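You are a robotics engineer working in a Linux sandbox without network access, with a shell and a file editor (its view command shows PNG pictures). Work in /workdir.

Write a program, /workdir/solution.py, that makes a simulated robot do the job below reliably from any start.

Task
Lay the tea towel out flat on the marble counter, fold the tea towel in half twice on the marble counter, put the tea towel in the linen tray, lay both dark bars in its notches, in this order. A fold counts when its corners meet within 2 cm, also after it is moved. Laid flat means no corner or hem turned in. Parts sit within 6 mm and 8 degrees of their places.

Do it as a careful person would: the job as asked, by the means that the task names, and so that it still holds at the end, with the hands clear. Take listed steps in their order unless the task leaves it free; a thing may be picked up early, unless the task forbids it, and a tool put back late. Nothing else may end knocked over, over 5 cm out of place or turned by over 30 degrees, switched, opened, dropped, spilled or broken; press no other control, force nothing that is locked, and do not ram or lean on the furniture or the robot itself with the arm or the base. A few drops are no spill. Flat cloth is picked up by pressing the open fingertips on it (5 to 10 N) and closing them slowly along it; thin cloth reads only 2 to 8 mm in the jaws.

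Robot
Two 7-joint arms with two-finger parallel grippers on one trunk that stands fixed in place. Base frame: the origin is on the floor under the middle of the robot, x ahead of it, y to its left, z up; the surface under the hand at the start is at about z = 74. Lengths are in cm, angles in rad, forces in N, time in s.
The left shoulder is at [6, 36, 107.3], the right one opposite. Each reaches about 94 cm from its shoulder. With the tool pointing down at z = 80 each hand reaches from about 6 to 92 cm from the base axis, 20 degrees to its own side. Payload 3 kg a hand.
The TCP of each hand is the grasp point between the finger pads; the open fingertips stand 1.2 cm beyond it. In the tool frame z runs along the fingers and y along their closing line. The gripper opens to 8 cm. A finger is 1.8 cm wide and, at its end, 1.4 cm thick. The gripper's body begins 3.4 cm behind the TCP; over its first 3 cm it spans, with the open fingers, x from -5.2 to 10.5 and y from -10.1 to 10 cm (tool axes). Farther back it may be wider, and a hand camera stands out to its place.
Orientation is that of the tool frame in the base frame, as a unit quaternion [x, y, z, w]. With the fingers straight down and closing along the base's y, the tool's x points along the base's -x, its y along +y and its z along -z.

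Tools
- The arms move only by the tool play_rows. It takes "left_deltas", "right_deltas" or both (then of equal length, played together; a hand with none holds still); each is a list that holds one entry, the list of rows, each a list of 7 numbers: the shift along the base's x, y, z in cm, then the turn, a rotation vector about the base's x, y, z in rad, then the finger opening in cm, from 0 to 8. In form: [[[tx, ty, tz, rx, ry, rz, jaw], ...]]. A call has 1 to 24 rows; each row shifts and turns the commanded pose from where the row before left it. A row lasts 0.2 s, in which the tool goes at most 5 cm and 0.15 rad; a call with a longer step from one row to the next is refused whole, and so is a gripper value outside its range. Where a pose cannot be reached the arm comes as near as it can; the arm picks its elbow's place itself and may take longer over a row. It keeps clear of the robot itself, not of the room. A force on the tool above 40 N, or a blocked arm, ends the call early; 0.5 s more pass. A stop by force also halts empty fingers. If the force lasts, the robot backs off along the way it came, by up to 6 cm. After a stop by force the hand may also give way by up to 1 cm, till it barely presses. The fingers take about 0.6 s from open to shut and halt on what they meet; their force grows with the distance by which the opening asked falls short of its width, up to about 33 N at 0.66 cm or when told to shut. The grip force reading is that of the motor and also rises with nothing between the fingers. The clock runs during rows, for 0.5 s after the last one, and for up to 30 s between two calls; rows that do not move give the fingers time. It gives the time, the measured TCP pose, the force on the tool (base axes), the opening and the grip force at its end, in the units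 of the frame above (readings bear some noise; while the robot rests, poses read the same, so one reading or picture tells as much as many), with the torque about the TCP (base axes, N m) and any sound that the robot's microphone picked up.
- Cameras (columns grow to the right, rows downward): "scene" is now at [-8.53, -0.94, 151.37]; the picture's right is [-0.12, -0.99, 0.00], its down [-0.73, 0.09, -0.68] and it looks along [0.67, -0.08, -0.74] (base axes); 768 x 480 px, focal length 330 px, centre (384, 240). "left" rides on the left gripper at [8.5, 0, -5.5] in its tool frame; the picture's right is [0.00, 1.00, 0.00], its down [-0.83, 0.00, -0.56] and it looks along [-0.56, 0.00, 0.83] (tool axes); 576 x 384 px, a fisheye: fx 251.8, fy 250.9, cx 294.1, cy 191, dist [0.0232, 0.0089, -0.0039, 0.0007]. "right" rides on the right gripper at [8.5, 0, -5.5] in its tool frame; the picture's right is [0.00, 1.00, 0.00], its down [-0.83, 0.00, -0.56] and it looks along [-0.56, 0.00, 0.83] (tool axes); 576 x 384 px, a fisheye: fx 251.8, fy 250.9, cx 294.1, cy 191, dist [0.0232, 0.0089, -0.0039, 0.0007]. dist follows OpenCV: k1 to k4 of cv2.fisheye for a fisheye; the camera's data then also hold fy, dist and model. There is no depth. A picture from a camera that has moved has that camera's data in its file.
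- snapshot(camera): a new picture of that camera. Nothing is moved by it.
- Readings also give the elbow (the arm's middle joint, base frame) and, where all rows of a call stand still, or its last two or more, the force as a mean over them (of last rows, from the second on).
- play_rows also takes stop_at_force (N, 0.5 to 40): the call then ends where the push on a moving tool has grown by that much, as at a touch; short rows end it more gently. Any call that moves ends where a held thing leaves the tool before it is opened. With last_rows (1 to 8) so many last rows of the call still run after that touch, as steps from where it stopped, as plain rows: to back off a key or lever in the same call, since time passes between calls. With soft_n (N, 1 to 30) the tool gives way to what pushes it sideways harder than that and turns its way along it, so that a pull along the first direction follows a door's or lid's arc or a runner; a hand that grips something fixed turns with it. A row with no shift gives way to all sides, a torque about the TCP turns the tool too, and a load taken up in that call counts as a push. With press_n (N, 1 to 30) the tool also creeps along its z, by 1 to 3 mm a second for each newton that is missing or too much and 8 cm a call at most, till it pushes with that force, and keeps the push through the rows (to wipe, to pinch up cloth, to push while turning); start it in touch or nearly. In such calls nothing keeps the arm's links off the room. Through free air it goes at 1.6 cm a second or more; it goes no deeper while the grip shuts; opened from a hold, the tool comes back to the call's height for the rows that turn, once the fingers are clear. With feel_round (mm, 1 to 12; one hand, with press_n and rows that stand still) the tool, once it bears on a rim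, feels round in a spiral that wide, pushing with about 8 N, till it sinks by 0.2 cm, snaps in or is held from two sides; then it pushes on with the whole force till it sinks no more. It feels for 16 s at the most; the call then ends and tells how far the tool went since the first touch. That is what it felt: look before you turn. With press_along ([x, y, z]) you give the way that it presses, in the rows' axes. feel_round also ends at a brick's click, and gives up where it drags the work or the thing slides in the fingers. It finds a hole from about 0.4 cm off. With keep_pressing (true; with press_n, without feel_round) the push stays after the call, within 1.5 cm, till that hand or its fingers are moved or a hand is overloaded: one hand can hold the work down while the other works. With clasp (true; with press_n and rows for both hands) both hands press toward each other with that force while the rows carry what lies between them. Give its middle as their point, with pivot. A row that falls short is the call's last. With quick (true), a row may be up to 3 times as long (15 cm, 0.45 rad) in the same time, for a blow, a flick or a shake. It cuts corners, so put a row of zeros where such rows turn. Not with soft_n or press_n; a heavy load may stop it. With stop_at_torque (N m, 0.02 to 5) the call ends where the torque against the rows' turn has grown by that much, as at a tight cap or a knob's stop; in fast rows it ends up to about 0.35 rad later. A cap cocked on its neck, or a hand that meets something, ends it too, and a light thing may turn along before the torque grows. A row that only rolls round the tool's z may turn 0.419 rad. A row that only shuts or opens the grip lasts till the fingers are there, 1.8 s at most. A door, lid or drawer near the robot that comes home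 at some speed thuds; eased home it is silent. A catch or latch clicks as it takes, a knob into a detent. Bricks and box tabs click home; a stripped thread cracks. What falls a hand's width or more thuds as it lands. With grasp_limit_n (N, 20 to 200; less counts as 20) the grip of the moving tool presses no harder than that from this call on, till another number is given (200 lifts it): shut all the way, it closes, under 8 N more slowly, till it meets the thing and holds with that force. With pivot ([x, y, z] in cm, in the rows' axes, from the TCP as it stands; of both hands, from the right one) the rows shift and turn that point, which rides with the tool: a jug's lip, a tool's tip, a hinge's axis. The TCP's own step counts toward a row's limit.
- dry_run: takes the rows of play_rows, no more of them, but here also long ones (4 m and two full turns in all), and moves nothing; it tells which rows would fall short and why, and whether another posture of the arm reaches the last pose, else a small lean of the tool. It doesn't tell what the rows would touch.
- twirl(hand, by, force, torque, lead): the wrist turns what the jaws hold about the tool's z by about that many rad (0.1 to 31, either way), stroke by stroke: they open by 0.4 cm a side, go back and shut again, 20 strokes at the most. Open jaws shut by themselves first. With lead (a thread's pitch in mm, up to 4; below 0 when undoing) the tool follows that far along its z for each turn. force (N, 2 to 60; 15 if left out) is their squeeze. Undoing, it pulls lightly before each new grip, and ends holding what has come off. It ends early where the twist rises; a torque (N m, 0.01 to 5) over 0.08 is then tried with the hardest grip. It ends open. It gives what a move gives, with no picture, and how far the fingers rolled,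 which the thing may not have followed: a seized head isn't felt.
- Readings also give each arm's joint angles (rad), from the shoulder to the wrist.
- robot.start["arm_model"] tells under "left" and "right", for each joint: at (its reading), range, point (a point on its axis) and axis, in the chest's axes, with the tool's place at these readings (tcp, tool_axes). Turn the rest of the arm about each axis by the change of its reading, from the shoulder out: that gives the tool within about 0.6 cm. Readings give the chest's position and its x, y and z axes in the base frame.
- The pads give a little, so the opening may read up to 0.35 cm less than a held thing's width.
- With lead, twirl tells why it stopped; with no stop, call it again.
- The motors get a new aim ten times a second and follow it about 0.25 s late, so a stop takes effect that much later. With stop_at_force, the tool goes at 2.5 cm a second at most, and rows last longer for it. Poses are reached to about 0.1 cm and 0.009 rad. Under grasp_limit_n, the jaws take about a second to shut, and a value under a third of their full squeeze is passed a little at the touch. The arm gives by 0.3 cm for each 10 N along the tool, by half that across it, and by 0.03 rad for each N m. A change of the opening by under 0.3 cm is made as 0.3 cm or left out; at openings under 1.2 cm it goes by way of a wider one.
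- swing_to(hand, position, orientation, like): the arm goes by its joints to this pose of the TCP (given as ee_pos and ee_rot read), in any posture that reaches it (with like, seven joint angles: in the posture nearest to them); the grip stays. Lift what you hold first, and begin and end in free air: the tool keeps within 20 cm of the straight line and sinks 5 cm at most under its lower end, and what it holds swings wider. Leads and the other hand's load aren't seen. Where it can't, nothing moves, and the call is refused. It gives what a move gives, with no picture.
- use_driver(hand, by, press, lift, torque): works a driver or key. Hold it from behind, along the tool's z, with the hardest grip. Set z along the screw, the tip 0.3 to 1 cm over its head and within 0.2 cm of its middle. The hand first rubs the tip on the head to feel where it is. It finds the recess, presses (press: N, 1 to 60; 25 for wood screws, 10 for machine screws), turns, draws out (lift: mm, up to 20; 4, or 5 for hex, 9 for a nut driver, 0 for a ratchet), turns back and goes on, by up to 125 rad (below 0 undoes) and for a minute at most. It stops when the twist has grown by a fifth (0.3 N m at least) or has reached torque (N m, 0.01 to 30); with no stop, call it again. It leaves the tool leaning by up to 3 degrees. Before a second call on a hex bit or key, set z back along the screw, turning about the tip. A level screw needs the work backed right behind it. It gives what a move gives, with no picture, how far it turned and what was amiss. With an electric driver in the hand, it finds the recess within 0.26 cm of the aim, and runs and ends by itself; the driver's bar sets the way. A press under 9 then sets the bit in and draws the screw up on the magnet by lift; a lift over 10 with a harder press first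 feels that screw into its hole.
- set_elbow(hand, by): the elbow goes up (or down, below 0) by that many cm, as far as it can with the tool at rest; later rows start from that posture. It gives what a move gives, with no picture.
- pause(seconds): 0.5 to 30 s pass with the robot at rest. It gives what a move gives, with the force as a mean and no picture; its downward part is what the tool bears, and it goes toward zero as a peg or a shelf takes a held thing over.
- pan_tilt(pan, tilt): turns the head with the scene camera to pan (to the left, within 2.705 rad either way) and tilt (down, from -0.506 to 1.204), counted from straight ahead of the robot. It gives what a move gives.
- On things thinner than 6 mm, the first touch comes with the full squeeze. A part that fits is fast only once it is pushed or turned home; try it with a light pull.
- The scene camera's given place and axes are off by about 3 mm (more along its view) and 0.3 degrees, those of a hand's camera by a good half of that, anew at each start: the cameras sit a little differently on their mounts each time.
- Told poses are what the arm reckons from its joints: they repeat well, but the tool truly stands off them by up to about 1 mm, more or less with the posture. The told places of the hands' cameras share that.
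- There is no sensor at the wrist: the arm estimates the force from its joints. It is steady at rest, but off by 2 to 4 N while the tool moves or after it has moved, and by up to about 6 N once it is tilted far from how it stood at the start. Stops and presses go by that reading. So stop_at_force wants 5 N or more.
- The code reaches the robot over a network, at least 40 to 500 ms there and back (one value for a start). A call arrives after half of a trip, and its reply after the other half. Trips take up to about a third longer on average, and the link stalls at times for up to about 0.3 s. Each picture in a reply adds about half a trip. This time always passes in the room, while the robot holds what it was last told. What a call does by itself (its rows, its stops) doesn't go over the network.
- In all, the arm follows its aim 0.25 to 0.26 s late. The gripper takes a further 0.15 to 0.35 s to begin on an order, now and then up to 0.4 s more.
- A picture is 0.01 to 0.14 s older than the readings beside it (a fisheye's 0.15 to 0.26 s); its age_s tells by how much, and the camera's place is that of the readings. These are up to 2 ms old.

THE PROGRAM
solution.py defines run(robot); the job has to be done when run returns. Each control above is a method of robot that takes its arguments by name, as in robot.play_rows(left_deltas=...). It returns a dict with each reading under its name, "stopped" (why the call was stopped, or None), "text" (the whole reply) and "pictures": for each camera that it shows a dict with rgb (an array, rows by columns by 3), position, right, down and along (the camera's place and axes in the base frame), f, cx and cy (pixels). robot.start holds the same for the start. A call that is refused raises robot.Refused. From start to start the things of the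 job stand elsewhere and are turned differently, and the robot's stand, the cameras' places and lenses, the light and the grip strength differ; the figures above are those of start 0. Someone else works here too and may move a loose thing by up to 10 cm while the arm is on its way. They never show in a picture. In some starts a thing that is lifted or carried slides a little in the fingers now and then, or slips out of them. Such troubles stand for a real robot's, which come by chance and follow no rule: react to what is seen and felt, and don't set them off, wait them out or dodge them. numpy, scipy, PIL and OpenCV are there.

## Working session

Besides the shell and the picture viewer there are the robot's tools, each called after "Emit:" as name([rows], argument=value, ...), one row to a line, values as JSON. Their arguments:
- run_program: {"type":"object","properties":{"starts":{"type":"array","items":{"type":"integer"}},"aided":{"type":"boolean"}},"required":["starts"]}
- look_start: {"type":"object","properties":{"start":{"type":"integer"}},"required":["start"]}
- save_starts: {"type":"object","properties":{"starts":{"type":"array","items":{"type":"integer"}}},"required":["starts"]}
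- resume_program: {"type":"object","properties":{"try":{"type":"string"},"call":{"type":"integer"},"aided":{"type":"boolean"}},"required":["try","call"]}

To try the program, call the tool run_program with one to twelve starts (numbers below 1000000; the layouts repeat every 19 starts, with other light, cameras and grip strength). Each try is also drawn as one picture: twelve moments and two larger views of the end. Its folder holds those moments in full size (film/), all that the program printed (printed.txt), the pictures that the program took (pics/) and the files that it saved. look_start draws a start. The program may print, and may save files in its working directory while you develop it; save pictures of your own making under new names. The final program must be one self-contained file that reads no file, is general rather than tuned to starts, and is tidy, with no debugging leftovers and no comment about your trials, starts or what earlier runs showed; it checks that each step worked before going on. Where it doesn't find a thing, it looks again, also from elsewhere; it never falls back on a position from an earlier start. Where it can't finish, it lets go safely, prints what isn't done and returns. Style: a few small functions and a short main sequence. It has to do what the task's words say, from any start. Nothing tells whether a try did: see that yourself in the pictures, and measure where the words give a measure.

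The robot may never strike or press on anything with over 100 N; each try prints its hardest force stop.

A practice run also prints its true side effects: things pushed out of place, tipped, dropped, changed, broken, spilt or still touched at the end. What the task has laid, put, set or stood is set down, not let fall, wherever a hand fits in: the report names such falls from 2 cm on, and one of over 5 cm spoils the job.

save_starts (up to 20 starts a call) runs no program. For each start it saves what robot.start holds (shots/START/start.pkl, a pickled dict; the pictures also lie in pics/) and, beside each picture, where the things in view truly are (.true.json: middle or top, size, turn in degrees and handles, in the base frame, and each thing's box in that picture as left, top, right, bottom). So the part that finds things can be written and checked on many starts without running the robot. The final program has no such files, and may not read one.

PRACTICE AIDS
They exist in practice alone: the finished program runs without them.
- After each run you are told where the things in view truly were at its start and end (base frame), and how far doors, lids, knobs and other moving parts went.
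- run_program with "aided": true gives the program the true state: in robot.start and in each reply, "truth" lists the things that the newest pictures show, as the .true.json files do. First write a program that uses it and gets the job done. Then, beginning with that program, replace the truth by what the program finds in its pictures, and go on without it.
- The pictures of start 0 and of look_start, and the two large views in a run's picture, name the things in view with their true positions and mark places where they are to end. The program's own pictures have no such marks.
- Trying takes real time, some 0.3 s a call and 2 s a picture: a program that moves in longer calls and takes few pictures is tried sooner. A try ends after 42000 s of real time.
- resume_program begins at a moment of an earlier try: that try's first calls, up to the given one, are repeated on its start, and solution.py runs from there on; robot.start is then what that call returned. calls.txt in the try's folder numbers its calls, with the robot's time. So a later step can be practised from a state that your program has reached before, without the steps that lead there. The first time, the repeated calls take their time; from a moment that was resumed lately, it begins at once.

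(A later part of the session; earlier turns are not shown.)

```bash
cd /workdir && cat src/p5_fold.py
```

```text
# ---------------------------------------------------------------- folding

def hem_middle(sheet, side):
    """Where the left (1) or the right (-1) short hem is pinched for the first fold."""
    at, behind = sheet.at([side * (LONG / 2 - 2.5)] * 2, np.array([0, 4]) + 0.22 * side + 0.06)
    return Edge(at, -side * left_of(unit(behind - at)), np.zeros(2))


def fold_once(arms, site, sheet):
    """Lift the towel by the middles of its short hems and lay it down doubled, with its open side to the robot.

    Its hems come up over the counter's edge, which keeps their corners from turning under.
    """
    arms.jaw.update(left=4.8, right=4.8)
    arms.move(**{hand: [over(hand, hem_middle(sheet, side), z) for z in (92, 88)] for hand, side in SIDE.items()})
    arms.pinch(4.8, **{hand: hem_middle(fit_end(Cloth(arms.look(hand), site), sheet, side), side) for hand, side in SIDE.items()})
    left, right = arms.at("left"), arms.at("right")
    span, edge, x = np.linalg.norm(left - right), site.front, site.front + 20.5
    arms.move(step=3, **abreast(site.lane, span, ((left[0] + right[0]) / 2, 94), (edge - 4, 94)))
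    arms.rest(1)
    arms.move(step=2.5, **abreast(site.lane, span, (edge - 4, 89.5), (edge + 3, 89.5), (edge + 10, 87, 10),
                                  (x - 6, 81, 25), (x - 3.5, 77.7, 25), (x, 77.6, 25)))


def swing_path(left, right, shift):
    """The way from the fold's left end round the front to its right end, which it misses by a shift."""
    middle, half = (left + right) / 2, np.linalg.norm(left - right) / 2
    arc = ((0, 0.975, 5, 10), (25, 0.9, 8, 2), (60, 0.85, 10, 0), (110, 0.85, 10, -4), (140, 0.9, 8, -14),
           (160, 0.965, 5.5, -21), (179, 1.015, 3.8, -25))
    return [pose(middle + share * half * way(90 + turn) + shift * min(turn / 160, 1), TOP + height, turn - 90, lean)
            for turn, share, height, lean in arc]


def see_corners(arms, site, z):
    """A plan of the place where the corners are to meet, taken while the left hand holds the towel."""
    with suppress(Trouble):
        arms.move(right=[pose((max(site.front + 6, NEAREST), site.lane - 36), 97, 0)])
    cloth = see_cloth(arms, site, "right", z)
    arms.move(right=[parked(site, "right")])
    return cloth


def with_mate(corner, fold):
    """A corner, and the one that is as much too short as it is too long for a fold held at that place."""
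    return np.array([corner, (2 * (fold[0] - DROP) - corner[0], corner[1])])


def fold_again(arms, site, reds, slack):
    """Let go of the fold's right end and swing its left end on to it, once more if it lands well off.

    Tell whether the corners meet within the slack. If they do not, this fold is opened again.
    """
    left, right = arms.at("left")[:2], arms.at("right")[:2]
    arms.release(6, "right")
    lower = with_mate(outermost(see_corners(arms, site, TOP + 0.3)) + 0.2, right)
    shift, back = np.array([0.1, -0.9]), []
    for _ in range(2):
        path = swing_path(left, right, shift)
        arms.move(step=2.5, left=back + path[3 * bool(back):])
        cloth = see_corners(arms, site, TOP + 0.8)
        top = fit_top(cloth, reds, outermost(cloth))
        upper = with_mate(top.at(LONG / 2, SHORT / 2), arms.at("left") + CREEP)
        meet = top.misfit < 0.075 and pdist(np.vstack([lower, upper, outermost(cloth) + CREEP])).max() < slack
        miss = lower.mean(0) - upper.mean(0)
        if meet or np.linalg.norm(miss) < 0.9:
            break
        shift, back = shift + np.clip(0.85 * miss, -1.5, 1.5), path[-2:1:-1]
    if not meet:
        arms.move(step=2.5, left=path[-2::-1] + [pose(left, TOP + 3.8, -90, 25)])
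    arms.release(6, "left")
    return meet


def unfold(arms, site, reds):
    """Pinch the once folded towel's top layer by its corners and lay the towel out again."""
    top = fit_flap(overview(arms, site), reds)
    edges = {hand: Edge(top.at(side * (LONG / 2 - INSET), 3 - SHORT / 2), way(-90 * side), np.zeros(2))
             for hand, side in SIDE.items()}
    arms.move(**{hand: [over(hand, edge, 92)] for hand, edge in edges.items()})
    arms.pinch(4.2, **edges)
    lay_flat(arms, site)


# ---------------------------------------------------------------- into the tray

def see_pack(arms, site, hand, at, inward, z=TOP + 0.7):
    """A plan of the twice folded towel and its corners, as seen looking inward from its short open end."""
    cloth = view(arms, site, hand, at, z + 24, z)
    return cloth, check_size(in_order(outline(cloth, site.front + 0.9), inward), SHORT / 2, LONG / 2, 2.5)


def pat(arms, hand, quad, z):
    """Press the tips of the folded towel's open corners flat, where they lie at the level z."""
    inward = unit(quad[2] - quad[0])
    arms.stroke(PUSH, 0, **{hand: [pose(quad[0] + 1.2 * inward, TOUCH + z - TOP, heading(inward) - 90 * SIDE[hand])]})


def see_tray(arms, site, looks=0):
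    """The tray's pose and the picture that shows it, from other places after many looks."""
    arms.jaw["right"] = 8
    for x, y in np.roll([(11, -86), (11, -78), (11, -94), (20, -86)], -max(looks - 4, 0), 0):
        arms.move(right=[pose((site.front + x, site.left + y), 106, 0)])
        pic = arms.look("right")
        for tray in find_boxes(pic, site, TRAY_BOX):
            return tray, pic
    raise Trouble("the tray does not show")


def slide_to_edge(arms, site, quad, overhang):
    """Turn and slide the folded towel till its open corner stands out over the counter's edge; give its corners."""
    goal = np.array([site.front - overhang - 0.3, site.lane - 9])
    for slack in (0.6, 0.6, 0.7, 0.9):
        corner, inward = quad[0], unit(quad[2] - quad[0])
        turn = heading(inward) / 2
        if abs(corner[0] - site.front + overhang) < slack and abs(turn) < 7 * slack:
            return quad
        arms.stroke(8, 8, left=(pose(corner + 12 * inward, TOUCH, turn), pose(goal + 12 * way(0), TOUCH, -turn)))
        _, quad = see_pack(arms, site, "left", goal + 14 * way(0), way(DIAGONAL))
    raise Trouble("the towel does not slide to the edge")


def scoop_pose(site, y, back, down, width):
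    """The pose with the lower fingertip so far back and down from the counter's edge, and the upper one over the cloth.

    The hand lies as flat as the trunk lets it.
    """
    lean = np.clip(3.5 * (site.front - max(back, 1.9) - 18), 25, 65)
    fingers, upward = way(lean - 90), way(lean)
    tip = np.array([site.front - back, TOP - min(down, max(width * upward[1] - 2.1, 0.3))])
    x, z = tip - 1.2 * fingers + width / 2 * upward
    return pose((x, y), z, 90, lean)


def take_corners(arms, site, y):
    """Scoop the overhanging corners up with the lower finger, and lift the towel if the grip has all four."""
    scoop = np.array([(1.0, 4.4, 8), (1.1, 3.4, 7), (1.5, 2.3, 6), (1.9, 1.3, 5), (1.9, 0.5, 4),
                      (1.2, 0.3, 3.4), (0.6, 0.2, 2.8), (0.6, 0, 2), (0.6, -0.1, 1.4)])
    entry, path = scoop_pose(site, y, 4.5, 4.4, 8), [scoop_pose(site, y, *row) for row in scoop]
    at = lambda x, z, lean: pose((site.front + x, y), z, 90, lean)
    arms.jaw["right"] = 8
    arms.move(left=[parked(site, "left")] * 2, right=[at(8, 94, 0), raised(entry, 82)])
    arms.move(step=2, right=[entry, path[0]])
    arms.play({"right": np.c_[np.diff(path, axis=0)[:, :3], np.zeros((len(path) - 1, 3)), scoop[1:, 2]]})
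    arms.grip(0, "right")
    if arms.opening("right") < 0.37:
        arms.grip(4, "right")
        arms.move(step=2, right=[raised(entry, 82)])
        arms.move(right=[at(8, 94, 0), parked(site, "right")])
        return False
    arms.move(step=2.5, right=[at(0, 81, path[0][4] - 10), at(5, 93, 20), at(14, 104, 0)])
    return True


def put_in_tray(arms, site):
    """Lift the folded towel by its corners and lay it down along its diagonal, into a near corner of the tray."""
    _, quad = see_pack(arms, site, "left", (site.front + 12, site.lane - 11), way(90))
    pat(arms, "left", quad, TOP + 0.3)
    for overhang in (4, 5, 4):
        quad = slide_to_edge(arms, site, quad, overhang)
        tray, _ = see_tray(arms, site)
        if take_corners(arms, site, quad[0, 1]):
            break
    else:
        raise Trouble("the grip misses the corners")
    toward = tray.angle - DIAGONAL
    at = lambda ahead, aside, z, lean=0: pose(tray.at + ahead * way(toward) + aside * way(toward + 90), z, toward + 90, lean)
    arms.move(step=3, right=[at(15.5, 0, 105.5)])
    arms.rest(1)
    arms.move(step=2, right=[at(15, 0, 102), at(15, 0, 99), at(11.5, -1.5, 93), at(3.5, -3.5, 86), at(-3.5, -2.5, 82, 15)])
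    arms.feel(10, right=[at(-9, -0.5, 79.4, 20)])
    arms.release(4, "right")


def check_stowed(arms, site):
    """Make sure that the towel lies neatly folded in the tray, and pat its corners down."""
    tray, _ = see_tray(arms, site)
    cloth, quad = see_pack(arms, site, "right", tray.at - (2, 0), way(tray.angle), TOP + 1.5)
    if np.linalg.norm(quad.mean(0) - tray.at) > 3.5 or fit_pack(cloth, quad).misfit > 0.09:
        raise Trouble("the towel does not lie neatly in the tray")
    pat(arms, "right", quad, TOP + 1.1)


def stow_towel(arms, site):
    """Spread the towel, fold it twice and put it in the tray, starting over where a step goes wrong."""
    for done in arms.attempts(TRIES):
        try:
            sheet = spread(arms, site)
            fold_once(arms, site, sheet)
            if fold_again(arms, site, sheet.reds, 1.58 + 0.06 * done):
                put_in_tray(arms, site)
                return check_stowed(arms, site)
            print("Opening the towel again: its corners do not meet")
            unfold(arms, site, sheet.reds)
        except Trouble as trouble:
            print("Starting over with the towel:", trouble)
            put_down(arms, site)
    raise Trouble("the towel is not folded and in the tray, and no bar is laid")
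```

```bash
cd /workdir && cat src/p6_bars.py
```

```text
# ---------------------------------------------------------------- the bars

def over_bar(bar, z):
    return pose(bar.at, z, bar.angle)


def take_bar(arms, bar, bottom):
    """Look at a bar again from close by, grip it by its middle and lift it; give where it lay."""
    arms.jaw["right"] = 3.1
    if bottom == TOP:
        arms.move(right=[pose(bar.at + 4 * way(bar.angle - 90), 88, bar.angle - 90)])
        bar = fit_box(arms.look("right"), bar_box(bottom), bar)
        if not bar:
            raise Trouble("the bar is no longer where it was")
    spot = over_bar(bar, bottom + GRIP_HEIGHT)
    arms.move(right=[raised(spot, 86), raised(spot, max(79.5, spot[2] + 3))])
    if arms.feel(10, right=[spot]) and arms.at("right")[2] > spot[2] + 0.6:
        raise Trouble("something is in the fingers' way")
    arms.grip(0, "right")
    if abs(arms.opening("right") - BAR[1]) > 0.4:
        raise Trouble("the grip missed the bar")
    arms.move(step=2.5, right=[raised(spot, spot[2] + 6)])
    return bar


def seat_bar(arms, line):
    """Lower the held bar into a pair of notches, feeling for them where it comes down on the rim."""
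    seated, clear = NOTCH_FLOOR + GRIP_HEIGHT, RIM + GRIP_HEIGHT + 1.2
    wiggle = [[*way(line.angle + 90) * 0.15 * x, 0, 0, 0, 0.02 * turn, 0]
              for x, turn in ((1, 0), (-2, 0), (1, 0), (0, 1), (0, -1), (0, -1), (0, 1))]
    for miss in (0, 0.35, -0.35, 0.7, -0.7, 0):
        spot = over_bar(line._replace(at=line.at + miss * way(line.angle - 90)), clear)
        height = max(clear, arms.at("right")[2])
        arms.move(step=3, right=[arms.here("right", height), raised(spot, height), spot])
        if not arms.feel(6, right=[raised(spot, seated - 0.8)]):
            break
        if arms.at("right")[2] > seated + 0.35:
            arms.press(5, right=wiggle)
        if arms.at("right")[2] < seated + 0.35:
            return
    raise Trouble("the bar does not find the notches")


def move_bar(arms, bar, bottom, line):
    """Bring a bar into a pair of notches, or else set it back down."""
    try:
        bar = take_bar(arms, bar, bottom)
        seat_bar(arms, line)
    except Trouble as trouble:
        print("Laying a bar again:", trouble)
        if arms.holds("right"):
            with suppress(Trouble):
                arms.move(step=3, right=[arms.here("right", 82), over_bar(bar, 82)])
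                arms.feel(6, right=[over_bar(bar, bottom + GRIP_HEIGHT - 0.5)])
    arms.release(3.1, "right")


def fetch_bar(arms, site, pic, tray, line):
    """Bring a bar that lies in no notch toward the given ones: one that fell into the tray, or the nearest loose one."""
    filled = [notches for notches in notch_lines(tray) if bar_lies_in(pic, notches)]
    loose = [bar for bar in find_boxes(pic, site, bar_box(TOP)) if outside(bar.at, tray, TRAY) > 0
             and all(abs((bar.at - notches.at) @ way(tray.angle)) > 5 for notches in filled)]
    for bar in find_boxes(pic, site, bar_box(NOTCH_FLOOR)) if len(filled + loose) < 2 else []:
        if outside(bar.at, tray, TRAY) < 0 and all(np.linalg.norm(bar.at - notches.at) > 3 for notches in filled):
            return move_bar(arms, bar, NOTCH_FLOOR - 0.3, line)
    if not loose:
        raise Trouble("a bar does not show")
    bar, *others = sorted(loose, key=lambda bar: bar.at[0])
    if outside(bar.at, tray, TRAY) < 3.9 or any(outside(bar.at, other, BAR) < 3 for other in others):
        return arms.stroke(5, 8, right=[pose(bar.at + (0, y), TOUCH + BAR[1], bar.angle - 90) for y in (0, 19)])
    return move_bar(arms, bar, TOP, line)


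def sits_well(arms, line):
    """Look at a bar in its notches from close by, and shift it if it is off their middle."""
    arms.move(right=[pose(line.at + 3 * way(line.angle - 90), 90, line.angle - 90)])
    shift = bar_shift(arms.look("right"), line)
    if abs(shift) > 1.3:
        shift *= 0.65  # one end has sunk into the tray, which makes the shift look larger
    if abs(shift) > 0.45:
        move_bar(arms, line._replace(at=line.at + shift * way(line.angle)), NOTCH_FLOOR, line)
    return abs(shift) <= 0.45


def lay_bars(arms, site):
    """Lay a bar in each pair of notches, looking after each one."""
    for done in range(2 * ROUNDS):
        tray, pic = see_tray(arms, site, done)
        empty = [line for line in notch_lines(tray) if not bar_lies_in(pic, line)]
        try:
            if empty:
                fetch_bar(arms, site, pic, tray, empty[0])
            elif all(sits_well(arms, line) for line in notch_lines(tray)):
                return
        except Trouble as trouble:
            print("Looking at the bars again:", trouble)
    raise Trouble("the bars are not both in their notches")


def run(robot):
    arms = Arms(robot)
    try:
        site = survey(arms)
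        stow_towel(arms, site)
        lay_bars(arms, site)
        print("The towel lies folded in the tray, under both bars.")
    except Trouble as trouble:
        print("Not done:", trouble)
        with suppress(Trouble):
            arms.release(4, *HANDS)
```

```bash
cd /workdir && cat src/p4_towel.py
```

```text
# ---------------------------------------------------------------- finding the way about

Site = namedtuple("Site", "front left back lane")


def first_sight(arms):
    for tilt in (0.85, 0.7, 1.0, 0.85):
        counter = find_counter(arms.look("scene"))
        if counter:
            return counter
        arms.robot.pan_tilt(pan=0, tilt=tilt)
    raise Trouble("the marble counter does not show")


def look_with_both(arms, x, y, z):
    arms.move(left=[pose((x, y + 22), z, 0)], right=[pose((x, y - 22), z, 0)])
    arms.rest(0.5)
    return [arms.look(hand) for hand in HANDS]


def survey(arms):
    """The marble's edges, how far back it is free, and the y of the middle of the towel's place."""
    rough = first_sight(arms)
    fronts = [seen.front for seen in map(find_counter, look_with_both(arms, rough.front + 11, rough.left - 50, 107))
              if seen and abs(seen.front - rough.front - 1.5) < 2.5]
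    counter = Counter(max(fronts, default=rough.front + 1.5) + 0.25, rough.left)
    card = find_card(look_with_both(arms, counter.front + 23, counter.left - 46, 116), counter)
    lane = np.clip(counter.left - 34, 8, 21)
    back = min([counter.front + 45] + [x for x, y in card if y > lane - 24])
    return Site(*counter, max(back, counter.front + 30), lane)


def parked(site, hand):
    return pose((site.front + 10, site.lane + {"left": 26, "right": -44}[hand]), 104, 0)


def see_cloth(arms, site, hand, z=TOP + 0.1):
    cloth = Cloth(arms.look(hand), site, z)
    if cloth.mask.sum() < 60 * cloth.res ** 2:
        raise Trouble("the towel does not show")
    return cloth


def view(arms, site, hand, at, height, z=TOP + 0.1):
    """The towel at the level z, as one hand's camera sees it from over a place."""
    arms.jaw[hand] = 1.5
    arms.move(**{hand: [pose((max(at[0], NEAREST), at[1]), height, 0)]})
    return see_cloth(arms, site, hand, z)


def overview(arms, site):
    """The towel as seen from over its place, or else from over the tray."""
    arms.move(right=[parked(site, "right")])
    with suppress(Trouble):
        cloth = view(arms, site, "left", (site.front + 12, site.lane + 2), 107)
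        if cloth.points(cloth.mask)[:, 1].mean() > site.lane - 28:
            return cloth
    arms.move(left=[parked(site, "left")])
    return view(arms, site, "right", (site.front + 12, site.lane - 44), 107)


def abreast(y, span, *points):
    """Paths for both hands, facing each other, through points (x, z) or (x, z, tilt of the fingers toward the robot)."""
    return {hand: [pose((x, y + side * span / 2), z, -90 * side, side * sum(tilt)) for x, z, *tilt in points]
            for hand, side in SIDE.items()}


def put_down(arms, site):
    """Lift what cloth the hands hold clear of the counter's edge, lower it on to the counter and take them away."""
    apart = arms.at("left") - arms.at("right")
    if np.linalg.norm(apart) < 22:
        arms.grip(4, "left")
        arms.shift(left=[*14 * unit(apart[:2]), 3])
    laden = [hand for hand in HANDS if arms.holds(hand) and (arms.at(hand)[2] > 80 or arms.at(hand)[0] < site.front)]
    idle = [hand for hand in HANDS if hand not in laden]
    if idle:
        with suppress(Trouble):
            arms.release(4, *idle)
            arms.move(**{hand: [parked(site, hand)] for hand in idle})
    if laden:
        high, paths = 128 if idle else 110, {}
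        shift = site.lane - np.mean([arms.at(hand)[1] - 6 * SIDE[hand] for hand in laden])
        for hand in laden:
            x, y, _, yaw = arms.aloft(hand, high)[:4]
            paths[hand] = [pose((min(x, site.front + 28), y), high, yaw),
                           *(pose((site.front + 16, y + shift), z, yaw) for z in (high, 81))]
        with suppress(Trouble):
            arms.move(step=3, **paths)
        with suppress(Trouble):
            arms.release(4, *laden)


# ---------------------------------------------------------------- spreading the towel

def slide(arms, width, **ways):
    """Press on the cloth at one point and slide it to another; near the shoulder, bend the wrist so that it does not judder."""
    pitch = {hand: np.clip(2.5 * (min(reach(hand, at) for at in points) - 48), -20, 0) for hand, points in ways.items()}
    arms.stroke(PUSH, width, **{hand: [pose(at, TOUCH, 0, 0, pitch[hand]) for at in points] for hand, points in ways.items()})


def long_edge(corner):
    """The point of the long hem that is pinched to hold a corner."""
    across = left_of(corner.long)
    return Edge(corner.at + INSET * corner.long, corner.long, across * np.sign(across @ corner.short))


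def handed(corner, hand):
    """The corner with that hem taken as its long one which the hand would hold at the front of the flat towel."""
    if (left_of(corner.long) @ corner.short > 0) == (hand == "left"):
        return corner
    return corner._replace(long=corner.short, short=corner.long)


def can_pinch(site, hand, corner):
    spot = over(hand, long_edge(handed(corner, hand)), TOUCH)
    return (reach(hand, spot) < 80 and abs(spot[3] - MID_YAW[hand]) < 155
            and site.front - 1.5 < spot[0] < site.back - 9)


def draw_in(arms, site, hand, corner):
    """Slide a corner inward if it lies too near the shoulder, or so near the counter's edge that a finger would miss the top."""
    edge = long_edge(corner)
    lack = site.front + 0.3 - (edge.at - 2 * edge.inward)[0]
    shift = (lack + 1.5) * way(0) * (lack > 0)
    while reach(hand, edge.at + shift) < CRAMPED:
        shift += 2 * way(-50 * SIDE[hand])
    if shift.any():
        x, y = corner.at + 5 * unit(corner.long + corner.short)
        at = np.array([max(x, site.front + 2), y])
        slide(arms, 0, **{hand: (at, at + shift)})
    return corner._replace(at=corner.at + shift)


def pinch_corner(arms, site, hand, corner):
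    """Hover over a corner and pinch it if it lies open in a close picture; tell whether it did."""
    corner = draw_in(arms, site, hand, handed(corner, hand))
    arms.jaw[hand] = 6
    arms.move(**{hand: [over(hand, long_edge(corner), z) for z in (max(arms.at(hand)[2] - 8, 88), 87)]})
    for again in (handed(c, hand) for c in find_corners(Cloth(arms.look(hand), site), CLEAR)):
        if np.linalg.norm(again.at - corner.at) < 4 and again.long @ corner.long > 0.7:
            arms.pinch(4.8, **{hand: long_edge(again)})
            return True
    return False


def pinch_tip(arms, hand, cloth, outward):
    """Pinch the part of the towel that stands out farthest in a direction, from its sides so that it gets no dog-ear.

    Far from the shoulder, where the hand leans outward, the jaws close across the arm so that both fingers touch.
    """
    tip = tip_of(cloth, outward)[0]
    along = heading(outward if reach(hand, tip) < REACH + 2 else tip - SHOULDER[hand][:2])
    edge = Edge(tip, way(MID_YAW[hand] + (along - MID_YAW[hand] + 90) % 180 - 90), np.zeros(2))
    arms.move(**{hand: [over(hand, edge, max(arms.at(hand)[2] - 8, 92))]})
    arms.pinch(5.4, **{hand: edge})


def pinch_flap(arms, site, cloth):
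    """Pinch one of the narrowest tips of the towel's outline with the left hand."""
    tips = [(outward, *tip_of(cloth, outward)) for outward in map(way, range(0, 360, 15))]
    tips = [(area * np.random.uniform(1, 1.5), outward) for outward, (x, y), area in tips
            if site.front + 3 < x < site.back - 9 and site.lane - 24 < y < site.left - 3]
    if not tips:
        return fetch_towel(arms, site, cloth)
    pinch_tip(arms, "left", cloth, min(tips, key=lambda tip: tip[0])[1])


def fetch_towel(arms, site, cloth):
    """Pinch a towel that has strayed from its place anywhere, to bring it back."""
    points = cloth.points(~cloth.grown(~cloth.mask, 3) & (cloth.x > site.front + 1))
    if not len(points):
        raise Trouble("the towel is out of reach")
    at = points[np.argmin(np.linalg.norm(points - points.mean(0) - np.random.normal(0, 2, 2), axis=1))]
    hand = "left" if at[1] > site.lane - 20 else "right"
    arms.move(**{other: [pose((max(at[0], NEAREST), at[1]), 100, 0) if other == hand else parked(site, other)] for other in HANDS})
    arms.pinch(6, **{hand: Edge(at, way(0), np.zeros(2))})
    arms.rise(hand)
    raise Trouble("the towel has to come back to its place")


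def trail(arms, site, path):
    """Hang the towel from the left hand and draw it along the counter, so that its lowest corner trails behind.

    The path holds points (y, z), with y counted from where it ends. The towel hangs free at the second one.
    """
    x = site.front + 13
    end = min(site.left - 4, site.lane + 28, np.sqrt(REACH ** 2 - x ** 2) - 3)
    spots = [pose((x, end + y), z, -90) for y, z in path]
    arms.move(left=[pose((x, arms.at("left")[1]), 104, arms.here("left")[3]), *spots[:2]], right=[parked(site, "right")] * 3)
    arms.rest(1)
    arms.move(step=3, left=spots[2:])


def pinch_tail(arms, site):
    """Trail the towel, lower down if it hangs short, and pinch its end with the right hand."""
    for path in (((-39, 138), (-54, 136), (-50, 132), (-21, 122), (0, 101)),
                 ((-25, 118), (-40, 114), (-37, 107), (-18, 94), (0, 80))):
        trail(arms, site, path)
        head = arms.at("left")[1]
        for _ in range(3):
            cloth = view(arms, site, "right", (site.front + 11, head - 42), 102)
            if head - tip_of(cloth, way(-90))[0][1] < 19:
                break
            with suppress(Trouble):
                pinch_tip(arms, "right", cloth, way(-90))
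                return arms.rise("right", z=82)
    raise Trouble("the towel does not trail")


def lay_diagonal(arms, site):
    """Stretch the towel, held by opposite corners, and lay it as a triangle whose free corners point at the robot."""
    y, span = min(site.lane + 29, site.left - 5) - 25, np.clip(np.linalg.norm(arms.at("left") - arms.at("right")), 27.5, 46)
    near, far = site.front - 3, min(site.front + 30, site.back - 7)
    tilt = max(3 * (NEAREST - 2 - near), 0)
    arms.move(**abreast(y, span, (site.front + 10, 108), (near, 106, tilt)))
    arms.feel(8, **abreast(y, 51, (near, 106, tilt)))
    span = arms.at("left")[1] - arms.at("right")[1] - 2
    arms.move(step=2.5, **abreast(y, span, (near, 100, tilt), (near + 7, 96, tilt / 2), (far, 84)))
    arms.release(4, "right")


def pinch_mate(arms, site):
    """Pinch the triangle's free corner that shares a long hem with the one in the left hand, if it lies on top."""
    held = arms.at("left")[:2]
    cloth = view(arms, site, "right", (site.front + 9, held[1] - 36), 101)
    for corner in (handed(c, "right") for c in find_corners(cloth, CLEAR)):
        hem = held - corner.at
        if (SHORT + 0.5 < np.linalg.norm(hem) < LONG + 1 and hem[0] > 7 and unit(hem) @ corner.long > 0.8
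                and can_pinch(site, "right", corner) and lies_on_top(cloth, corner)):
            return pinch_corner(arms, site, "right", corner)
    return False


def lay_flat(arms, site):
    """Hang the towel by its long hem and lay it down toward the robot."""
    arms.rise(*HANDS, z=84)
    arms.move(**abreast(site.lane, 35, (site.front + 14, 115)))
    arms.feel(10, **abreast(site.lane, SPAN, (site.front + 14, 115)))
    span = arms.at("left")[1] - arms.at("right")[1]
    if span < 38:
        raise Trouble("the hands hold no long hem")
    x = min(np.clip(site.back + 2.5, site.front + 37.5, site.front + 42), FARTHEST)
    tilt = np.interp(x, (FARTHEST - 6, FARTHEST), (-10, -25))
    arms.move(step=3, **abreast(site.lane, span, (x, 113, tilt), (x, 110.5, tilt)))
    arms.rest(1.5)
    arms.move(step=3.5, **abreast(site.lane, span, (x - 8, 105.5, tilt), (x - 33.5, 79.8),
                                  (min(x - 33.5, front_line(site) + 4), 79.8)))
    arms.release(5, *HANDS)


def front_line(site):
    """The x at which the spread towel's near hem belongs: behind the counter's edge if there is room for that."""
    return np.clip(site.back - SHORT - 0.5, site.front - 2.5, max(site.front + 1.5, NEAREST - 2))


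def slide_sheet(arms, site, points, x):
    """Press on the spread towel at two points and slide them till they lie abreast at x."""
    goals = np.c_[[x, x], site.lane + np.array([0.5, -0.5]) * np.linalg.norm(points[0] - points[1])]
    slide(arms, 8, **dict(zip(HANDS, zip(points, goals))))


def smooth(arms, site, sheet):
    """Slide the towel till its near hem hangs over the counter's edge and falls open, and draw it back."""
    x, hem = max(site.front + 2, NEAREST), site.front - 7
    slide_sheet(arms, site, sheet.at([14, -14], [x - hem - SHORT / 2] * 2), x)
    depth = min(30, site.back - 5 - front_line(site))
    slide_sheet(arms, site, np.array([(hem + depth, site.lane + y) for y in (14, -14)]), front_line(site) + depth)


def square_up(arms, site, sheet):
    """Slide the spread towel on to its place."""
    depth = 9 if sheet_corners(sheet)[:2, 0].mean() > front_line(site) + 2 else min(28, site.back - 6 - front_line(site))
    slide_sheet(arms, site, sheet.at([14, -14], [depth - SHORT / 2] * 2), front_line(site) + depth + 0.5)


def unskew(arms, site, sheet, by):
    """Stretch the spread towel's shorter diagonal, so that its far hem goes so far to the left."""
    depth = min(SHORT - 4, site.back - 6 - sheet_corners(sheet)[:2, 0].mean())
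    left, right = sheet.at([LONG / 2 - 4, 4 - LONG / 2], np.array([depth, 4])[::1 if by > 0 else -1] - SHORT / 2)
    pull = (0.5 + 0.5 * abs(by)) * unit(left - right)
    slide(arms, 0, left=(left, left + pull), right=(right, right - pull))


def spread_by_corner(arms, site, cloth):
    """From one corner, get the one opposite, then the other end of its long hem, and lay the towel down.

    Where a corner does not show, the towel is left stretched out, which brings others to light.
    """
    corners = [c for c in find_corners(cloth, CLEAR + 0.02) if can_pinch(site, "left", c) and c.at[1] > site.lane - 20]
    corners.sort(key=lambda c: c.misfit + 0.02 * (handed(c, "left") is not c) + 0.002 * (c.at[0] - c.at[1])
                 + 0.004 * max(CRAMPED - reach("left", c.at), 0))
    arms.move(right=[arms.aloft("right", 95), parked(site, "right")])
    by_corner = any(pinch_corner(arms, site, "left", corner) for corner in corners[:3])
    if not by_corner:
        pinch_flap(arms, site, overview(arms, site))
    pinch_tail(arms, site)
    lay_diagonal(arms, site)
    if by_corner and pinch_mate(arms, site):
        lay_flat(arms, site)
    else:
        arms.release(4, "left")


def in_place(site, sheet):
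    near = sheet_corners(sheet)[:2]
    behind = near[:, 0] - front_line(site)
    return -1.8 < behind.min() and behind.max() < 7 and np.ptp(behind) < 5 and abs(near[:, 1].mean() - site.lane) < 6


def spread(arms, site):
    """Lay the towel out flat, and give how it lies."""
    remedies = pulls = 0
    squeezed = max(front_line(site) + SHORT - site.back, 0)
    for done in arms.attempts(ROUNDS):
        cloth, sheet = overview(arms, site), None
        for hand in HANDS:
            arms.untwist(hand)
        with suppress(Trouble):
            sheet = fit_sheet(cloth, site)
        uneven = sheet and unevenness(cloth, sheet, site.front + 0.5, pulls) > 1 + min(0.08 * done, 0.5) + 0.25 * squeezed
        try:
            if not sheet or sheet.misfit > 0.14 or (uneven and remedies > 1):
                remedies = pulls = 0
                spread_by_corner(arms, site, cloth)
            elif uneven:
                remedies, pulls = remedies + 1, 0
                smooth(arms, site, sheet)
            elif not in_place(site, sheet):
                square_up(arms, site, sheet)
            elif abs(lacking_skew(sheet)) > 0.5 and pulls < 2:
                pulls += 1
                unskew(arms, site, sheet, lacking_skew(sheet))
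            else:
                return sheet
        except Trouble as trouble:
            print("Spreading the towel again:", trouble)
            put_down(arms, site)
    raise Trouble("the towel is not laid flat")
```

```bash
cd /workdir && cat src/p3_move.py && cat src/p2_things.py
```

```text
# ---------------------------------------------------------------- moving

def pose(at, z, yaw, lean=0.0, pitch=0.0):
    """A hand's pose: it faces the heading yaw; its fingers point down, but to the right by lean and ahead by pitch."""
    return np.array([at[0], at[1], z, yaw, lean, pitch], float)


def raised(spot, z):
    return pose(spot, z, *spot[3:])


def reach(hand, at):
    return np.linalg.norm(at[:2] - SHOULDER[hand][:2])


def wrist_turn(hand, yaw):
    """The heading as it lies within the hand's turning range."""
    return (yaw - MID_YAW[hand] + 180) % 360 - 180 + MID_YAW[hand]


Edge = namedtuple("Edge", "at along inward dip", defaults=[0.0])


def over(hand, edge, z):
    """The pose over a point of an edge, with the jaws across it and tilted down outside it by its dip."""
    return pose(edge.at, z, wrist_turn(hand, heading(edge.along)), -edge.dip * left_of(edge.along) @ edge.inward)


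def orientation(hand, spot):
    """The tool's orientation for a pose, tipped outward where the arm is too short for it and inward where cramped."""
    out, angles = spot[:3] - SHOULDER[hand], np.arange(-40, 80) * 0.015
    turn = Rotation.from_euler("xyz", [-spot[4], -spot[5], spot[3]], degrees=True) * DOWN
    tips = Rotation.from_rotvec(np.outer(angles, unit([out[1], -out[0], 0]))) * turn
    fingers = tips.apply([0, 0, 1])
    wrist = out - 20.7 * fingers
    along = (wrist * fingers).sum(1)
    stretch = np.hypot(along, np.linalg.norm(wrist - along[:, None] * fingers, axis=1) - 8.8)
    strain = np.abs(stretch - np.clip(stretch, 27, 70))
    return tips[int(np.argmin(strain + 0.5 * np.abs(angles)))]


class Arms:
    """Both arms and the cameras."""

    def __init__(self, robot):
        self.robot, self.state = robot, dict(robot.start)
        self.jaw = {hand: self.opening(hand) for hand in HANDS}
        self.white = {}

    def at(self, hand):
        return np.array(self.state[hand + "_ee_pos"], float)

    def turn(self, hand):
        return Rotation.from_quat(self.state[hand + "_ee_rot"])

    def here(self, hand, z=None):
        """The upright pose nearest to the hand's, at height z if that is given."""
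        q = (self.turn(hand) * DOWN.inv()).as_quat()
        yaw = wrist_turn(hand, np.degrees(2 * np.arctan2(q[2], q[3])))
        return pose(self.at(hand), z or self.at(hand)[2], yaw)

    def aloft(self, hand, z):
        """The upright pose over the hand, at height z or more."""
        x, y, height, yaw = self.here(hand)[:4]
        return pose((max(x, NEAREST), y), max(z, height), yaw)

    def opening(self, hand):
        return min(self.state[hand + "_opening"], 8.0)

    def holds(self, hand):
        return self.jaw[hand] == 0 and self.opening(hand) > 0.06

    def play(self, rows, **options):
        """Play rows for one or both hands and tell whether they were cut short."""
        for first in range(0, max(map(len, rows.values()), default=0), 24):
            deltas = {hand + "_deltas": [np.asarray(r[first:first + 24], float).tolist()] for hand, r in rows.items()}
            try:
                self.state.update(self.robot.play_rows(**deltas, **options))
            except self.robot.Refused as refusal:
                raise Trouble(f"a move was refused: {refusal}") from refusal
            if self.state["stopped"]:
                return True
        return False

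    def leg(self, hand, start, turn, end, count):
        """The rows that take a hand from a pose, held at the given turn, to another."""
        extra = (turn * orientation(hand, start).inv()).as_rotvec()
        turns = Rotation.concatenate([Rotation.from_rotvec(extra * (1 - s)) * orientation(hand, start + (end - start) * s)
                                      for s in np.linspace(0, 1, count + 1)])
        shift = np.tile((end - start)[:3] / count, (count, 1))
        return np.c_[shift, (turns[1:] * turns[:-1].inv()).as_rotvec(), np.full(count, self.jaw[hand])]

    def rows(self, paths, step):
        """The rows that take the hands through their lists of poses together."""
        rows, starts = {hand: [] for hand in paths}, {hand: (self.here(hand), self.turn(hand)) for hand in paths}
        for ends in zip(*paths.values()):
            count, excess = 1, 2
            while excess > 1 and count < 200:
                legs = {hand: self.leg(hand, *starts[hand], end, count) for hand, end in zip(paths, ends)}
                excess = max(np.linalg.norm(leg[:, :6].reshape(-1, 2, 3) / [[step], [0.145]], axis=2).max()
                             for leg in legs.values())
                count = int(np.ceil(count * excess))
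            for hand, end in zip(paths, ends):
                rows[hand] += list(legs[hand])
                starts[hand] = end, orientation(hand, end)
        return rows

    def move(self, step=4.8, **paths):
        """Move the hands through their lists of poses, by at most step in a row."""
        laden = [hand for hand in paths if self.holds(hand)]
        if self.play(self.rows(paths, step)):
            raise Trouble(self.state["stopped"].split(";")[0])
        for hand, path in paths.items():
            if np.linalg.norm(self.at(hand) - path[-1][:3]) > 1.5:
                raise Trouble(f"the {hand} hand did not get where it was sent")
            if hand in laden and not self.holds(hand):
                raise Trouble(f"the {hand} hand has lost what it held")

    def feel(self, force, **paths):
        """Move slowly and tell whether a push of that force ended the move."""
        return self.play(self.rows(paths, 0.5), stop_at_force=force)

    def shift(self, **ways):
        """Shift the hands as they are turned."""
        count = 1 + int(max(map(np.linalg.norm, ways.values())) / 2.5)
        self.play({hand: [[*np.divide(by, count), 0, 0, 0, self.jaw[hand]]] * count for hand, by in ways.items()})

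    def grip(self, width, *hands):
        self.jaw.update(dict.fromkeys(hands, width))
        self.shift(**dict.fromkeys(hands, (0, 0, 0)))

    def press(self, force, **steps):
        """Bear down on what lies under the fingertips, then go on through rows while pressing.

        The push is lighter near the shoulder, where the arm is stiff and a sliding fingertip judders.
        """
        if min(reach(hand, self.at(hand)) for hand in steps) < CRAMPED - 3:
            force = min(force, 6)
        steps = {hand: [[0] * 6 + [self.jaw[hand]]] * 4 + rows for hand, rows in steps.items()}
        for first in range(0, max(map(len, steps.values())), 24):
            self.play({hand: rows[first:first + 24] for hand, rows in steps.items()}, press_n=force)

    def touch_down(self, **spots):
        """Bring the hands to just over their poses, or to whatever the fingertips meet first."""
        self.move(**{hand: [raised(spot, max(self.at(hand)[2] - 4, 80.5)), raised(spot, 80.5)] for hand, spot in spots.items()})
        self.feel(10, **{hand: [raised(spot, spot[2] + 0.8)] for hand, spot in spots.items()})

    def pinch(self, width, **edges):
        """Press the open fingertips on the cloth and close them along it, farther in if they catch nothing.

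        One finger sweeps an edge inward against the other. Where an edge has no inward, both close alike.
        """
        widths, step = np.linspace(width, 1.4, round((width - 1.4) / 0.6) + 1, retstep=True)
        for beyond, dip in ((2, 0), (1.3, 2), (-0.3, 0)):
            self.jaw.update(dict.fromkeys(edges, width))
            self.touch_down(**{hand: over(hand, Edge(at + (width / 2 - beyond) * inward, along, inward, max(dip, least)), TOUCH)
                               for hand, (at, along, inward, least) in edges.items()})
            self.press(PUSH, **{hand: [[*edge.inward * -step / 2, 0, 0, 0, 0, w] for w in widths[1:]]
                                for hand, edge in edges.items()})
            self.grip(0, *edges)
            edges = {hand: edge for hand, edge in edges.items() if not self.holds(hand)}
            if not edges:
                return
        raise Trouble("the pinch caught no cloth")

    def rise(self, *hands, z=88):
        self.move(**{hand: [self.here(hand, max(81.5, self.at(hand)[2])), self.aloft(hand, z)] for hand in hands})

    def release(self, width, *hands):
        self.grip(width, *hands)
        self.rise(*hands)

    def stroke(self, force, width, **paths):
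        """Press the fingertips on something at the first of some poses and slide it through the others."""
        self.grip(width, *paths)
        self.move(**{hand: [raised(path[0], 88)] for hand, path in paths.items()})
        self.touch_down(**{hand: path[0] for hand, path in paths.items()})
        self.press(force, **self.rows({hand: [raised(spot, self.at(hand)[2]) for spot in path[1:]]
                                       for hand, path in paths.items()}, 0.6))
        self.rise(*paths)

    def untwist(self, hand):
        """Bring an arm whose joints have wandered back to its plain posture, with the hand where it is."""
        if abs(self.state[hand + "_joint angles"][2]) > 0.8:
            with suppress(self.robot.Refused):
                self.state.update(self.robot.swing_to(hand=hand, position=self.at(hand).tolist(), like=POSTURE,
                                                      orientation=self.turn(hand).as_quat().tolist()))

    def attempts(self, count):
        """Count attempts for as long as there is time for them."""
        return takewhile(lambda _: self.state["t"] < PATIENCE, range(count))

    def rest(self, seconds):
        self.state.update(self.robot.pause(seconds=seconds))

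    def look(self, camera):
        pic = self.robot.snapshot(camera=camera)["pictures"][camera]
        if camera not in self.white:
            self.white[camera] = marble_white(pic["rgb"])
        return balanced(pic, self.white[camera])
Counter = namedtuple("Counter", "front left")
Pose = namedtuple("Pose", "at angle")


def commonest(values, within=0.7):
    """The value round which most of the values gather."""
    values = np.asarray(values)
    close = np.abs(values[:, None] - values) < within
    return float(np.median(values[close[close.sum(1).argmax()]]))


def find_counter(pic):
    """The front and left edges of the marble."""
    plan = Plan(pic, (20, -80), (100, 80), TOP, res=4)
    pale = (np.abs(plan.red) < 0.13) & (np.abs(plan.yellow) < 0.1) & (plan.light > -0.85) & plan.seen
    towel = (plan.red > 0.1) & (plan.yellow < 0.2) & (plan.light + plan.red > -0.6)
    marble = largest(plan.opened(plan.closed(pale | towel, 0.8), 4))
    if marble.sum() < 1200 * plan.res ** 2:
        return None
    front = commonest(plan.x[marble.argmax(0), 0][marble.any(0)])
    rows = marble.any(1) & (plan.x[:, 0] < front + 30)
    return Counter(front, commonest(plan.y[0, -1 - marble[:, ::-1].argmax(1)][rows]))


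def find_card(pics, counter):
    """Points along the foot of the printed card at the back, from the plane in which two views of its print agree."""
    across, up = np.meshgrid(np.arange(-40, 40, 0.7), np.arange(0, 18, 0.7))

    def card(s):
        foot = np.array([s[0], counter.left - 45]) + across[..., None] * way(90 + s[1])
        return np.dstack([foot + (up * np.sin(np.radians(s[2])))[..., None] * way(s[1]),
                          TOP + up * np.cos(np.radians(s[2]))])

    def prints(s):
        views = [colours({**pic, "log": pic["log"][:250]}, card(s)) for pic in pics]
        return [np.clip(-red - yellow - 0.2, 0, 0.4) * views[0][3] * views[1][3] for _, red, yellow, _ in views]

    def discord(s):
        a, b = prints(s)
        return -(a * b).sum() / np.sqrt((a * a).sum() * (b * b).sum() + 1)

    guess = min(product(counter.front + np.arange(28, 56, 1.5), range(-24, 25, 6), (10, 25)), key=discord)
    best = minimize(discord, guess, method="Nelder-Mead", options={"initial_simplex": guess + np.eye(4, 3) * (1, 4, 6)})
    if best.fun > -0.6:
        return []
    printed = across[np.minimum(*prints(best.x)) > 0.1]
    return card(best.x)[0, (across[0] > printed.min() - 5) & (across[0] < printed.max() + 5), :2]


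def ramp(value, zero, one):
    return np.clip((value - zero) / (one - zero), 0, 1)


def like_tray(light, red, yellow):
    return ramp(yellow, 0.03, 0.25) * ramp(red, -0.1, 0.05)


def like_bar(light, red, yellow):
    return ramp(red, 0.04, 0.16) * ramp(red, 0.6, 0.45) * ramp(red - yellow, -0.02, 0.04) * ramp(light + red, -0.15, -0.3)


def outside(points, oblong, size):
    """How far points lie outside an oblong of the given pose and size."""
    return np.maximum(*[np.abs((points - oblong.at) @ way(oblong.angle + 90 * k)) - size[k] / 2 for k in (0, 1)])


Box = namedtuple("Box", "size bottom end_top side_top likeness")
TRAY_BOX = Box(TRAY, TOP, END_WALL, RIM, like_tray)


def bar_box(bottom):
    return Box(BAR, bottom, bottom + BAR[1], bottom + BAR[1], like_bar)


def fit_box(pic, box, rough):
    """The exact pose of an oblong thing, from its outline against the background, or None."""
    along, out = np.meshgrid(np.linspace(-0.4, 0.4, 31), np.arange(-0.55, 0.6, 0.1))
    camera = [(pic["position"][:2] - rough.at) @ way(rough.angle + turn) for turn in (0, 90)]
    strips = []
    for axis, sign in product((0, 1), (-1, 1)):
        z = box.bottom if sign * camera[axis] > box.size[axis] / 2 else (box.end_top, box.side_top)[axis]
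        level = [sign * (box.size[axis] / 2 + out), along * box.size[1 - axis]]
        strips.append(np.dstack([level[axis], level[1 - axis], np.full_like(out, z)]))
    spots, inside = np.vstack(strips), np.vstack([0.5 - 0.5 * np.tanh(out / 0.15)] * 4)

    def misfit(s):
        points = spots @ Rotation.from_euler("z", s[2], degrees=True).as_matrix().T + [s[0], s[1], 0]
        return np.abs(box.likeness(*colours(pic, points)[:3]) - inside).mean()

    steps = np.arange(-1.6, 1.7, 0.4)
    guess = min((np.r_[rough.at, rough.angle] + d for d in product(steps, steps, (-2, 0, 2))), key=misfit)
    best = minimize(misfit, guess, method="Nelder-Mead", options={"initial_simplex": guess + np.eye(4, 3) * (.3, .3, 1)})
    return Pose(best.x[:2], best.x[2]) if best.fun < 0.3 else None


def find_boxes(pic, counter, box):
    """The poses of all oblong things of one kind on the right of the counter, the clearest first."""
    plan = Plan(pic, (counter.front - 4, counter.left - 125), (counter.front + 60, counter.left - 35),
                (box.bottom + box.side_top) / 2, res=3)
    alike = (box.likeness(plan.light, plan.red, plan.yellow) * plan.seen * (plan.x > counter.front + 0.2)).astype("f")
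    offsets = np.moveaxis(np.mgrid[-20:20.01:1 / plan.res, -20:20.01:1 / plan.res], 0, -1)
    angles, scores = np.arange(-45, 135, 3), []
    for out in (outside(offsets, Pose(0, angle), box.size) for angle in angles):
        core, flank = np.abs(out + 0.8) < 0.7, np.abs(out - 1) < 0.4
        scores.append(cv2.filter2D(alike, -1, (core / core.sum() - 0.6 * flank / flank.sum()).astype("f")))
    score, poses = np.max(scores, 0), []
    while score.max() > 0.5:
        i, j = np.unravel_index(score.argmax(), score.shape)
        rough = Pose(np.array([plan.x[i, j], plan.y[i, j]]), angles[np.argmax([s[i, j] for s in scores])])
        score[outside(np.dstack([plan.x, plan.y]), rough, np.add(box.size, (8, 0))) < 1] = 0
        poses.append(fit_box(pic, box, rough))
    return [found for found in poses if found]


def notch_lines(tray):
    """The poses that bars have in the far and in the near pair of notches."""
    return [Pose(tray.at + end * NOTCH * way(tray.angle), tray.angle + 90) for end in (1, -1)]


def profile(pic, line, along, z, aside=0.0):
    """Brightness, redness and yellowness along a level line."""
    across = np.multiply.outer(aside + np.linspace(-0.35, 0.35, 5), way(line.angle + 90))
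    level = line.at + np.multiply.outer(along, way(line.angle)) + across[:, None]
    return np.mean(colours(pic, np.dstack([level, np.full(level.shape[:2], z)]))[:3], 1)


def bar_lies_in(pic, line):
    light, red, yellow = profile(pic, line, np.arange(-7, 7, 0.1), NOTCH_FLOOR + BAR[1], 0.3)
    return np.mean((yellow > 0.15) & (red > yellow - 0.1) & (light < -0.55)) > 0.6


def bar_shift(pic, line):
    """How far the middle of a bar in its notches lies from the middle between the tray's walls."""
    along = np.arange(-17, 17, 0.05)

    def middle(inside, length):
        steps = np.gradient(ndimage.gaussian_filter1d(inside, 3))
        score = np.where(np.abs(along - along[:, None] - length) < 0.8, steps[:, None] - steps, 0)
        return along[list(np.unravel_index(score.argmax(), score.shape))].mean()

    seen = profile(pic, line, along, NOTCH_FLOOR + BAR[1])
    light, red, _ = seen - np.median(seen[:, np.abs(along) < 7], 1, keepdims=True)
    walls = sum(profile(pic, line, along, RIM, aside)[1:].sum(0) for aside in (-2.5, 2.5))
    return middle(-np.minimum(np.hypot(light, 2 * red), 0.8), BAR[0]) - middle(np.minimum(walls, 1.2), TRAY[1])
```

```bash
cd /workdir && cat dev/gapq.py && python dev/gapq.py 089 2>&1 | tail -40
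```

```text
import sys,glob,numpy as np
from scipy.spatial.distance import pdist
np.set_printoptions(precision=1,suppress=True,linewidth=200,formatter={'float':lambda v:'%+.2f'%v})
rows=[]
for run in sys.argv[1:]:
  for d in sorted(glob.glob(f'runs/{int(run):03d}_start*')):
    for l in open(d+'/log.txt'):
        w=l.split()
        if l.startswith('   flat'): reds=''.join(w[2:]); k=0
        if l.startswith('   peek swing'): S=np.array(eval(w[2])); hand=np.array(eval(w[3]))
        if l.startswith('   gap') and len(w)>2:
            G=np.array(eval(w[2]))
            if len(G)==5: rows.append([d[5:],reds,k,S,G,float(w[1]),None,hand]); k+=1
        if l.startswith('   peek tray') and rows and rows[-1][0]==d[5:]: rows[-1][6]=np.array(eval(w[2]))
import pickle; pickle.dump(rows,open('v/gaps.pkl','wb'))
S=np.array([r[3] for r in rows]);G=np.array([r[4] for r in rows])
print(len(rows))
def st(n,v): print(n,np.median(v,0),'mad',1.48*np.median(abs(v-np.median(v,0)),0),'sd',v.std(0))
st('lower-min(fr,nr)',G[:,0]-S[:,:2,:2].min(1)); st('lowmate-max',G[:,1]-S[:,:2,:2].max(1)); st('lower mean - fr',G[:,:2].mean(1)-S[:,0,:2])
st('upper-fl',G[:,2]-S[:,3,:2]); st('upmate-nl',G[:,3]-S[:,2,:2]); st('outer-min',G[:,4]-S[:,:,:2].min(1))
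for r in rows: print(r[0],r[1],r[2],'gap %.2f true xy %.1f 3d %.1f'%(r[5],pdist(r[3][:,:2]).max(),pdist(r[3]).max()),'tray %.1f %.1f'%(pdist(r[6][:,:2]).max(),pdist(r[6]).max()) if r[6] is not None else '            ','up-fl',r[4][2]-r[3][3,:2],'z %.1f'%(r[3][3,2]-74),'mate-nl',r[4][3]-r[3][2,:2],'fl-hand',(r[3][3]-r[7])[:2])
22
lower-min(fr,nr) [+0.02 +0.30] mad [+0.45 +0.19] sd [+0.34 +0.25]
lowmate-max [-0.13 +0.05] mad [+0.60 +0.26] sd [+0.49 +0.24]
lower mean - fr [-0.07 +0.10] mad [+0.23 +0.22] sd [+0.22 +0.25]
upper-fl [+0.14 +0.12] mad [+0.27 +0.38] sd [+0.31 +0.39]
upmate-nl [+0.45 +0.48] mad [+0.86 +0.84] sd [+0.69 +0.69]
outer-min [+0.50 +0.27] mad [+0.22 +0.15] sd [+0.20 +0.22]
089_start309 (1,0) 0 gap 1.74 true xy 2.1 3d 2.1              up-fl [+0.13 +0.12] z 0.7 mate-nl [-0.55 +1.02] fl-hand [-15.80 -2.90]
089_start309 (1,0) 1 gap 0.88 true xy 1.1 3d 1.3              up-fl [+0.33 +0.53] z 0.9 mate-nl [-0.37 +1.43] fl-hand [-16.10 -2.80]
089_start309 (1,0) 0 gap 0.65 true xy 1.2 3d 1.2              up-fl [+0.32 +0.58] z 0.8 mate-nl [+0.52 +0.88] fl-hand [-16.40 -2.80]
089_start330 (1,1) 0 gap 1.18 true xy 0.9 3d 1.2              up-fl [+0.35 +0.51] z 0.8 mate-nl [+0.83 -0.09] fl-hand [-16.60 -2.10]
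089_start330 (1,1) 0 gap 1.50 true xy 1.1 3d 1.2              up-fl [+0.10 +0.06] z 0.4 mate-nl [+1.40 -0.34] fl-hand [-16.70 -2.00]
089_start338 (1,1) 0 gap 1.24 true xy 0.9 3d 1.0              up-fl [-0.06 -0.28] z 0.6 mate-nl [+0.78 -0.08] fl-hand [-16.40 -1.80]
089_start338 (1,1) 0 gap 1.40 true xy 0.6 3d 1.3              up-fl [+0.35 +0.08] z 1.3 mate-nl [-0.15 +0.38] fl-hand [-16.20 -2.00]
089_start344 (1,1) 0 gap 1.25 true xy 1.2 3d 1.8              up-fl [-0.03 +0.22] z 1.5 mate-nl [+0.93 -0.38] fl-hand [-16.50 -2.20]
089_start345 (1,0) 0 gap 1.10 true xy 1.0 3d 1.9              up-fl [-0.11 -0.11] z 2.0 mate-nl [+0.29 +0.69] fl-hand [-15.90 -2.10]
089_start351 (1,0) 0 gap 1.01 true xy 1.5 3d 1.5              up-fl [+0.03 -0.03] z 1.1 mate-nl [+0.03 +1.07] fl-hand [-16.20 -1.80]
089_start351 (1,0) 0 gap 1.36 true xy 1.7 3d 1.7              up-fl [-0.02 -0.15] z 0.8 mate-nl [+0.38 +1.05] fl-hand [-16.50 -1.90]
089_start362 (1,1) 0 gap 0.93 true xy 1.1 3d 1.1              up-fl [+0.40 +0.33] z 0.6 mate-nl [+1.02 -0.27] fl-hand [-16.70 -2.10]
089_start371 (1,1) 0 gap 1.39 true xy 0.6 3d 1.1              up-fl [-0.11 -0.06] z 1.0 mate-nl [+1.09 -0.06] fl-hand [-16.40 -2.20]
089_start371 (1,1) 0 gap 1.07 true xy 0.8 3d 1.6              up-fl [+0.16 +0.70] z 1.5 mate-nl [+1.04 +0.50] fl-hand [-16.50 -2.20]
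089_start374 (1,0) 0 gap 1.37 true xy 1.6 3d 1.6              up-fl [+0.11 -0.44] z 1.3 mate-nl [-0.43 +0.46] fl-hand [-15.80 -2.40]
089_start374 (1,0) 0 gap 0.63 true xy 1.1 3d 1.2              up-fl [+0.20 -0.22] z 0.9 mate-nl [+0.68 +0.18] fl-hand [-16.30 -2.40]
089_start446 (1,1) 0 gap 0.79 true xy 0.9 3d 1.8              up-fl [+0.06 +0.27] z 1.6 mate-nl [+0.54 -0.13] fl-hand [-16.30 -2.20]
089_start446 (1,1) 0 gap 1.84 true xy 1.2 3d 1.6              up-fl [-0.13 +0.13] z 1.1 mate-nl [+1.31 -0.17] fl-hand [-16.60 -2.40]
089_start505 (1,0) 0 gap 1.09 true xy 0.6 3d 1.6              up-fl [+0.85 +0.57] z 1.6 mate-nl [-0.23 +1.07] fl-hand [-16.20 -2.20]
089_start505 (1,0) 0 gap 0.74 true xy 0.9 3d 1.4              up-fl [+0.78 +0.50] z 1.2 mate-nl [+0.32 +0.90] fl-hand [-16.60 -2.30]
089_start509 (1,0) 0 gap 1.72 true xy 1.6 3d 1.6              up-fl [+0.18 -0.12] z 0.8 mate-nl [-0.34 +1.28] fl-hand [-16.10 -2.20]
089_start509 (1,0) 0 gap 2.12 true xy 1.4 3d 1.9              up-fl [+1.00 +1.26] z 1.7 mate-nl [-1.38 +2.36] fl-hand [-16.10 -1.90]
```

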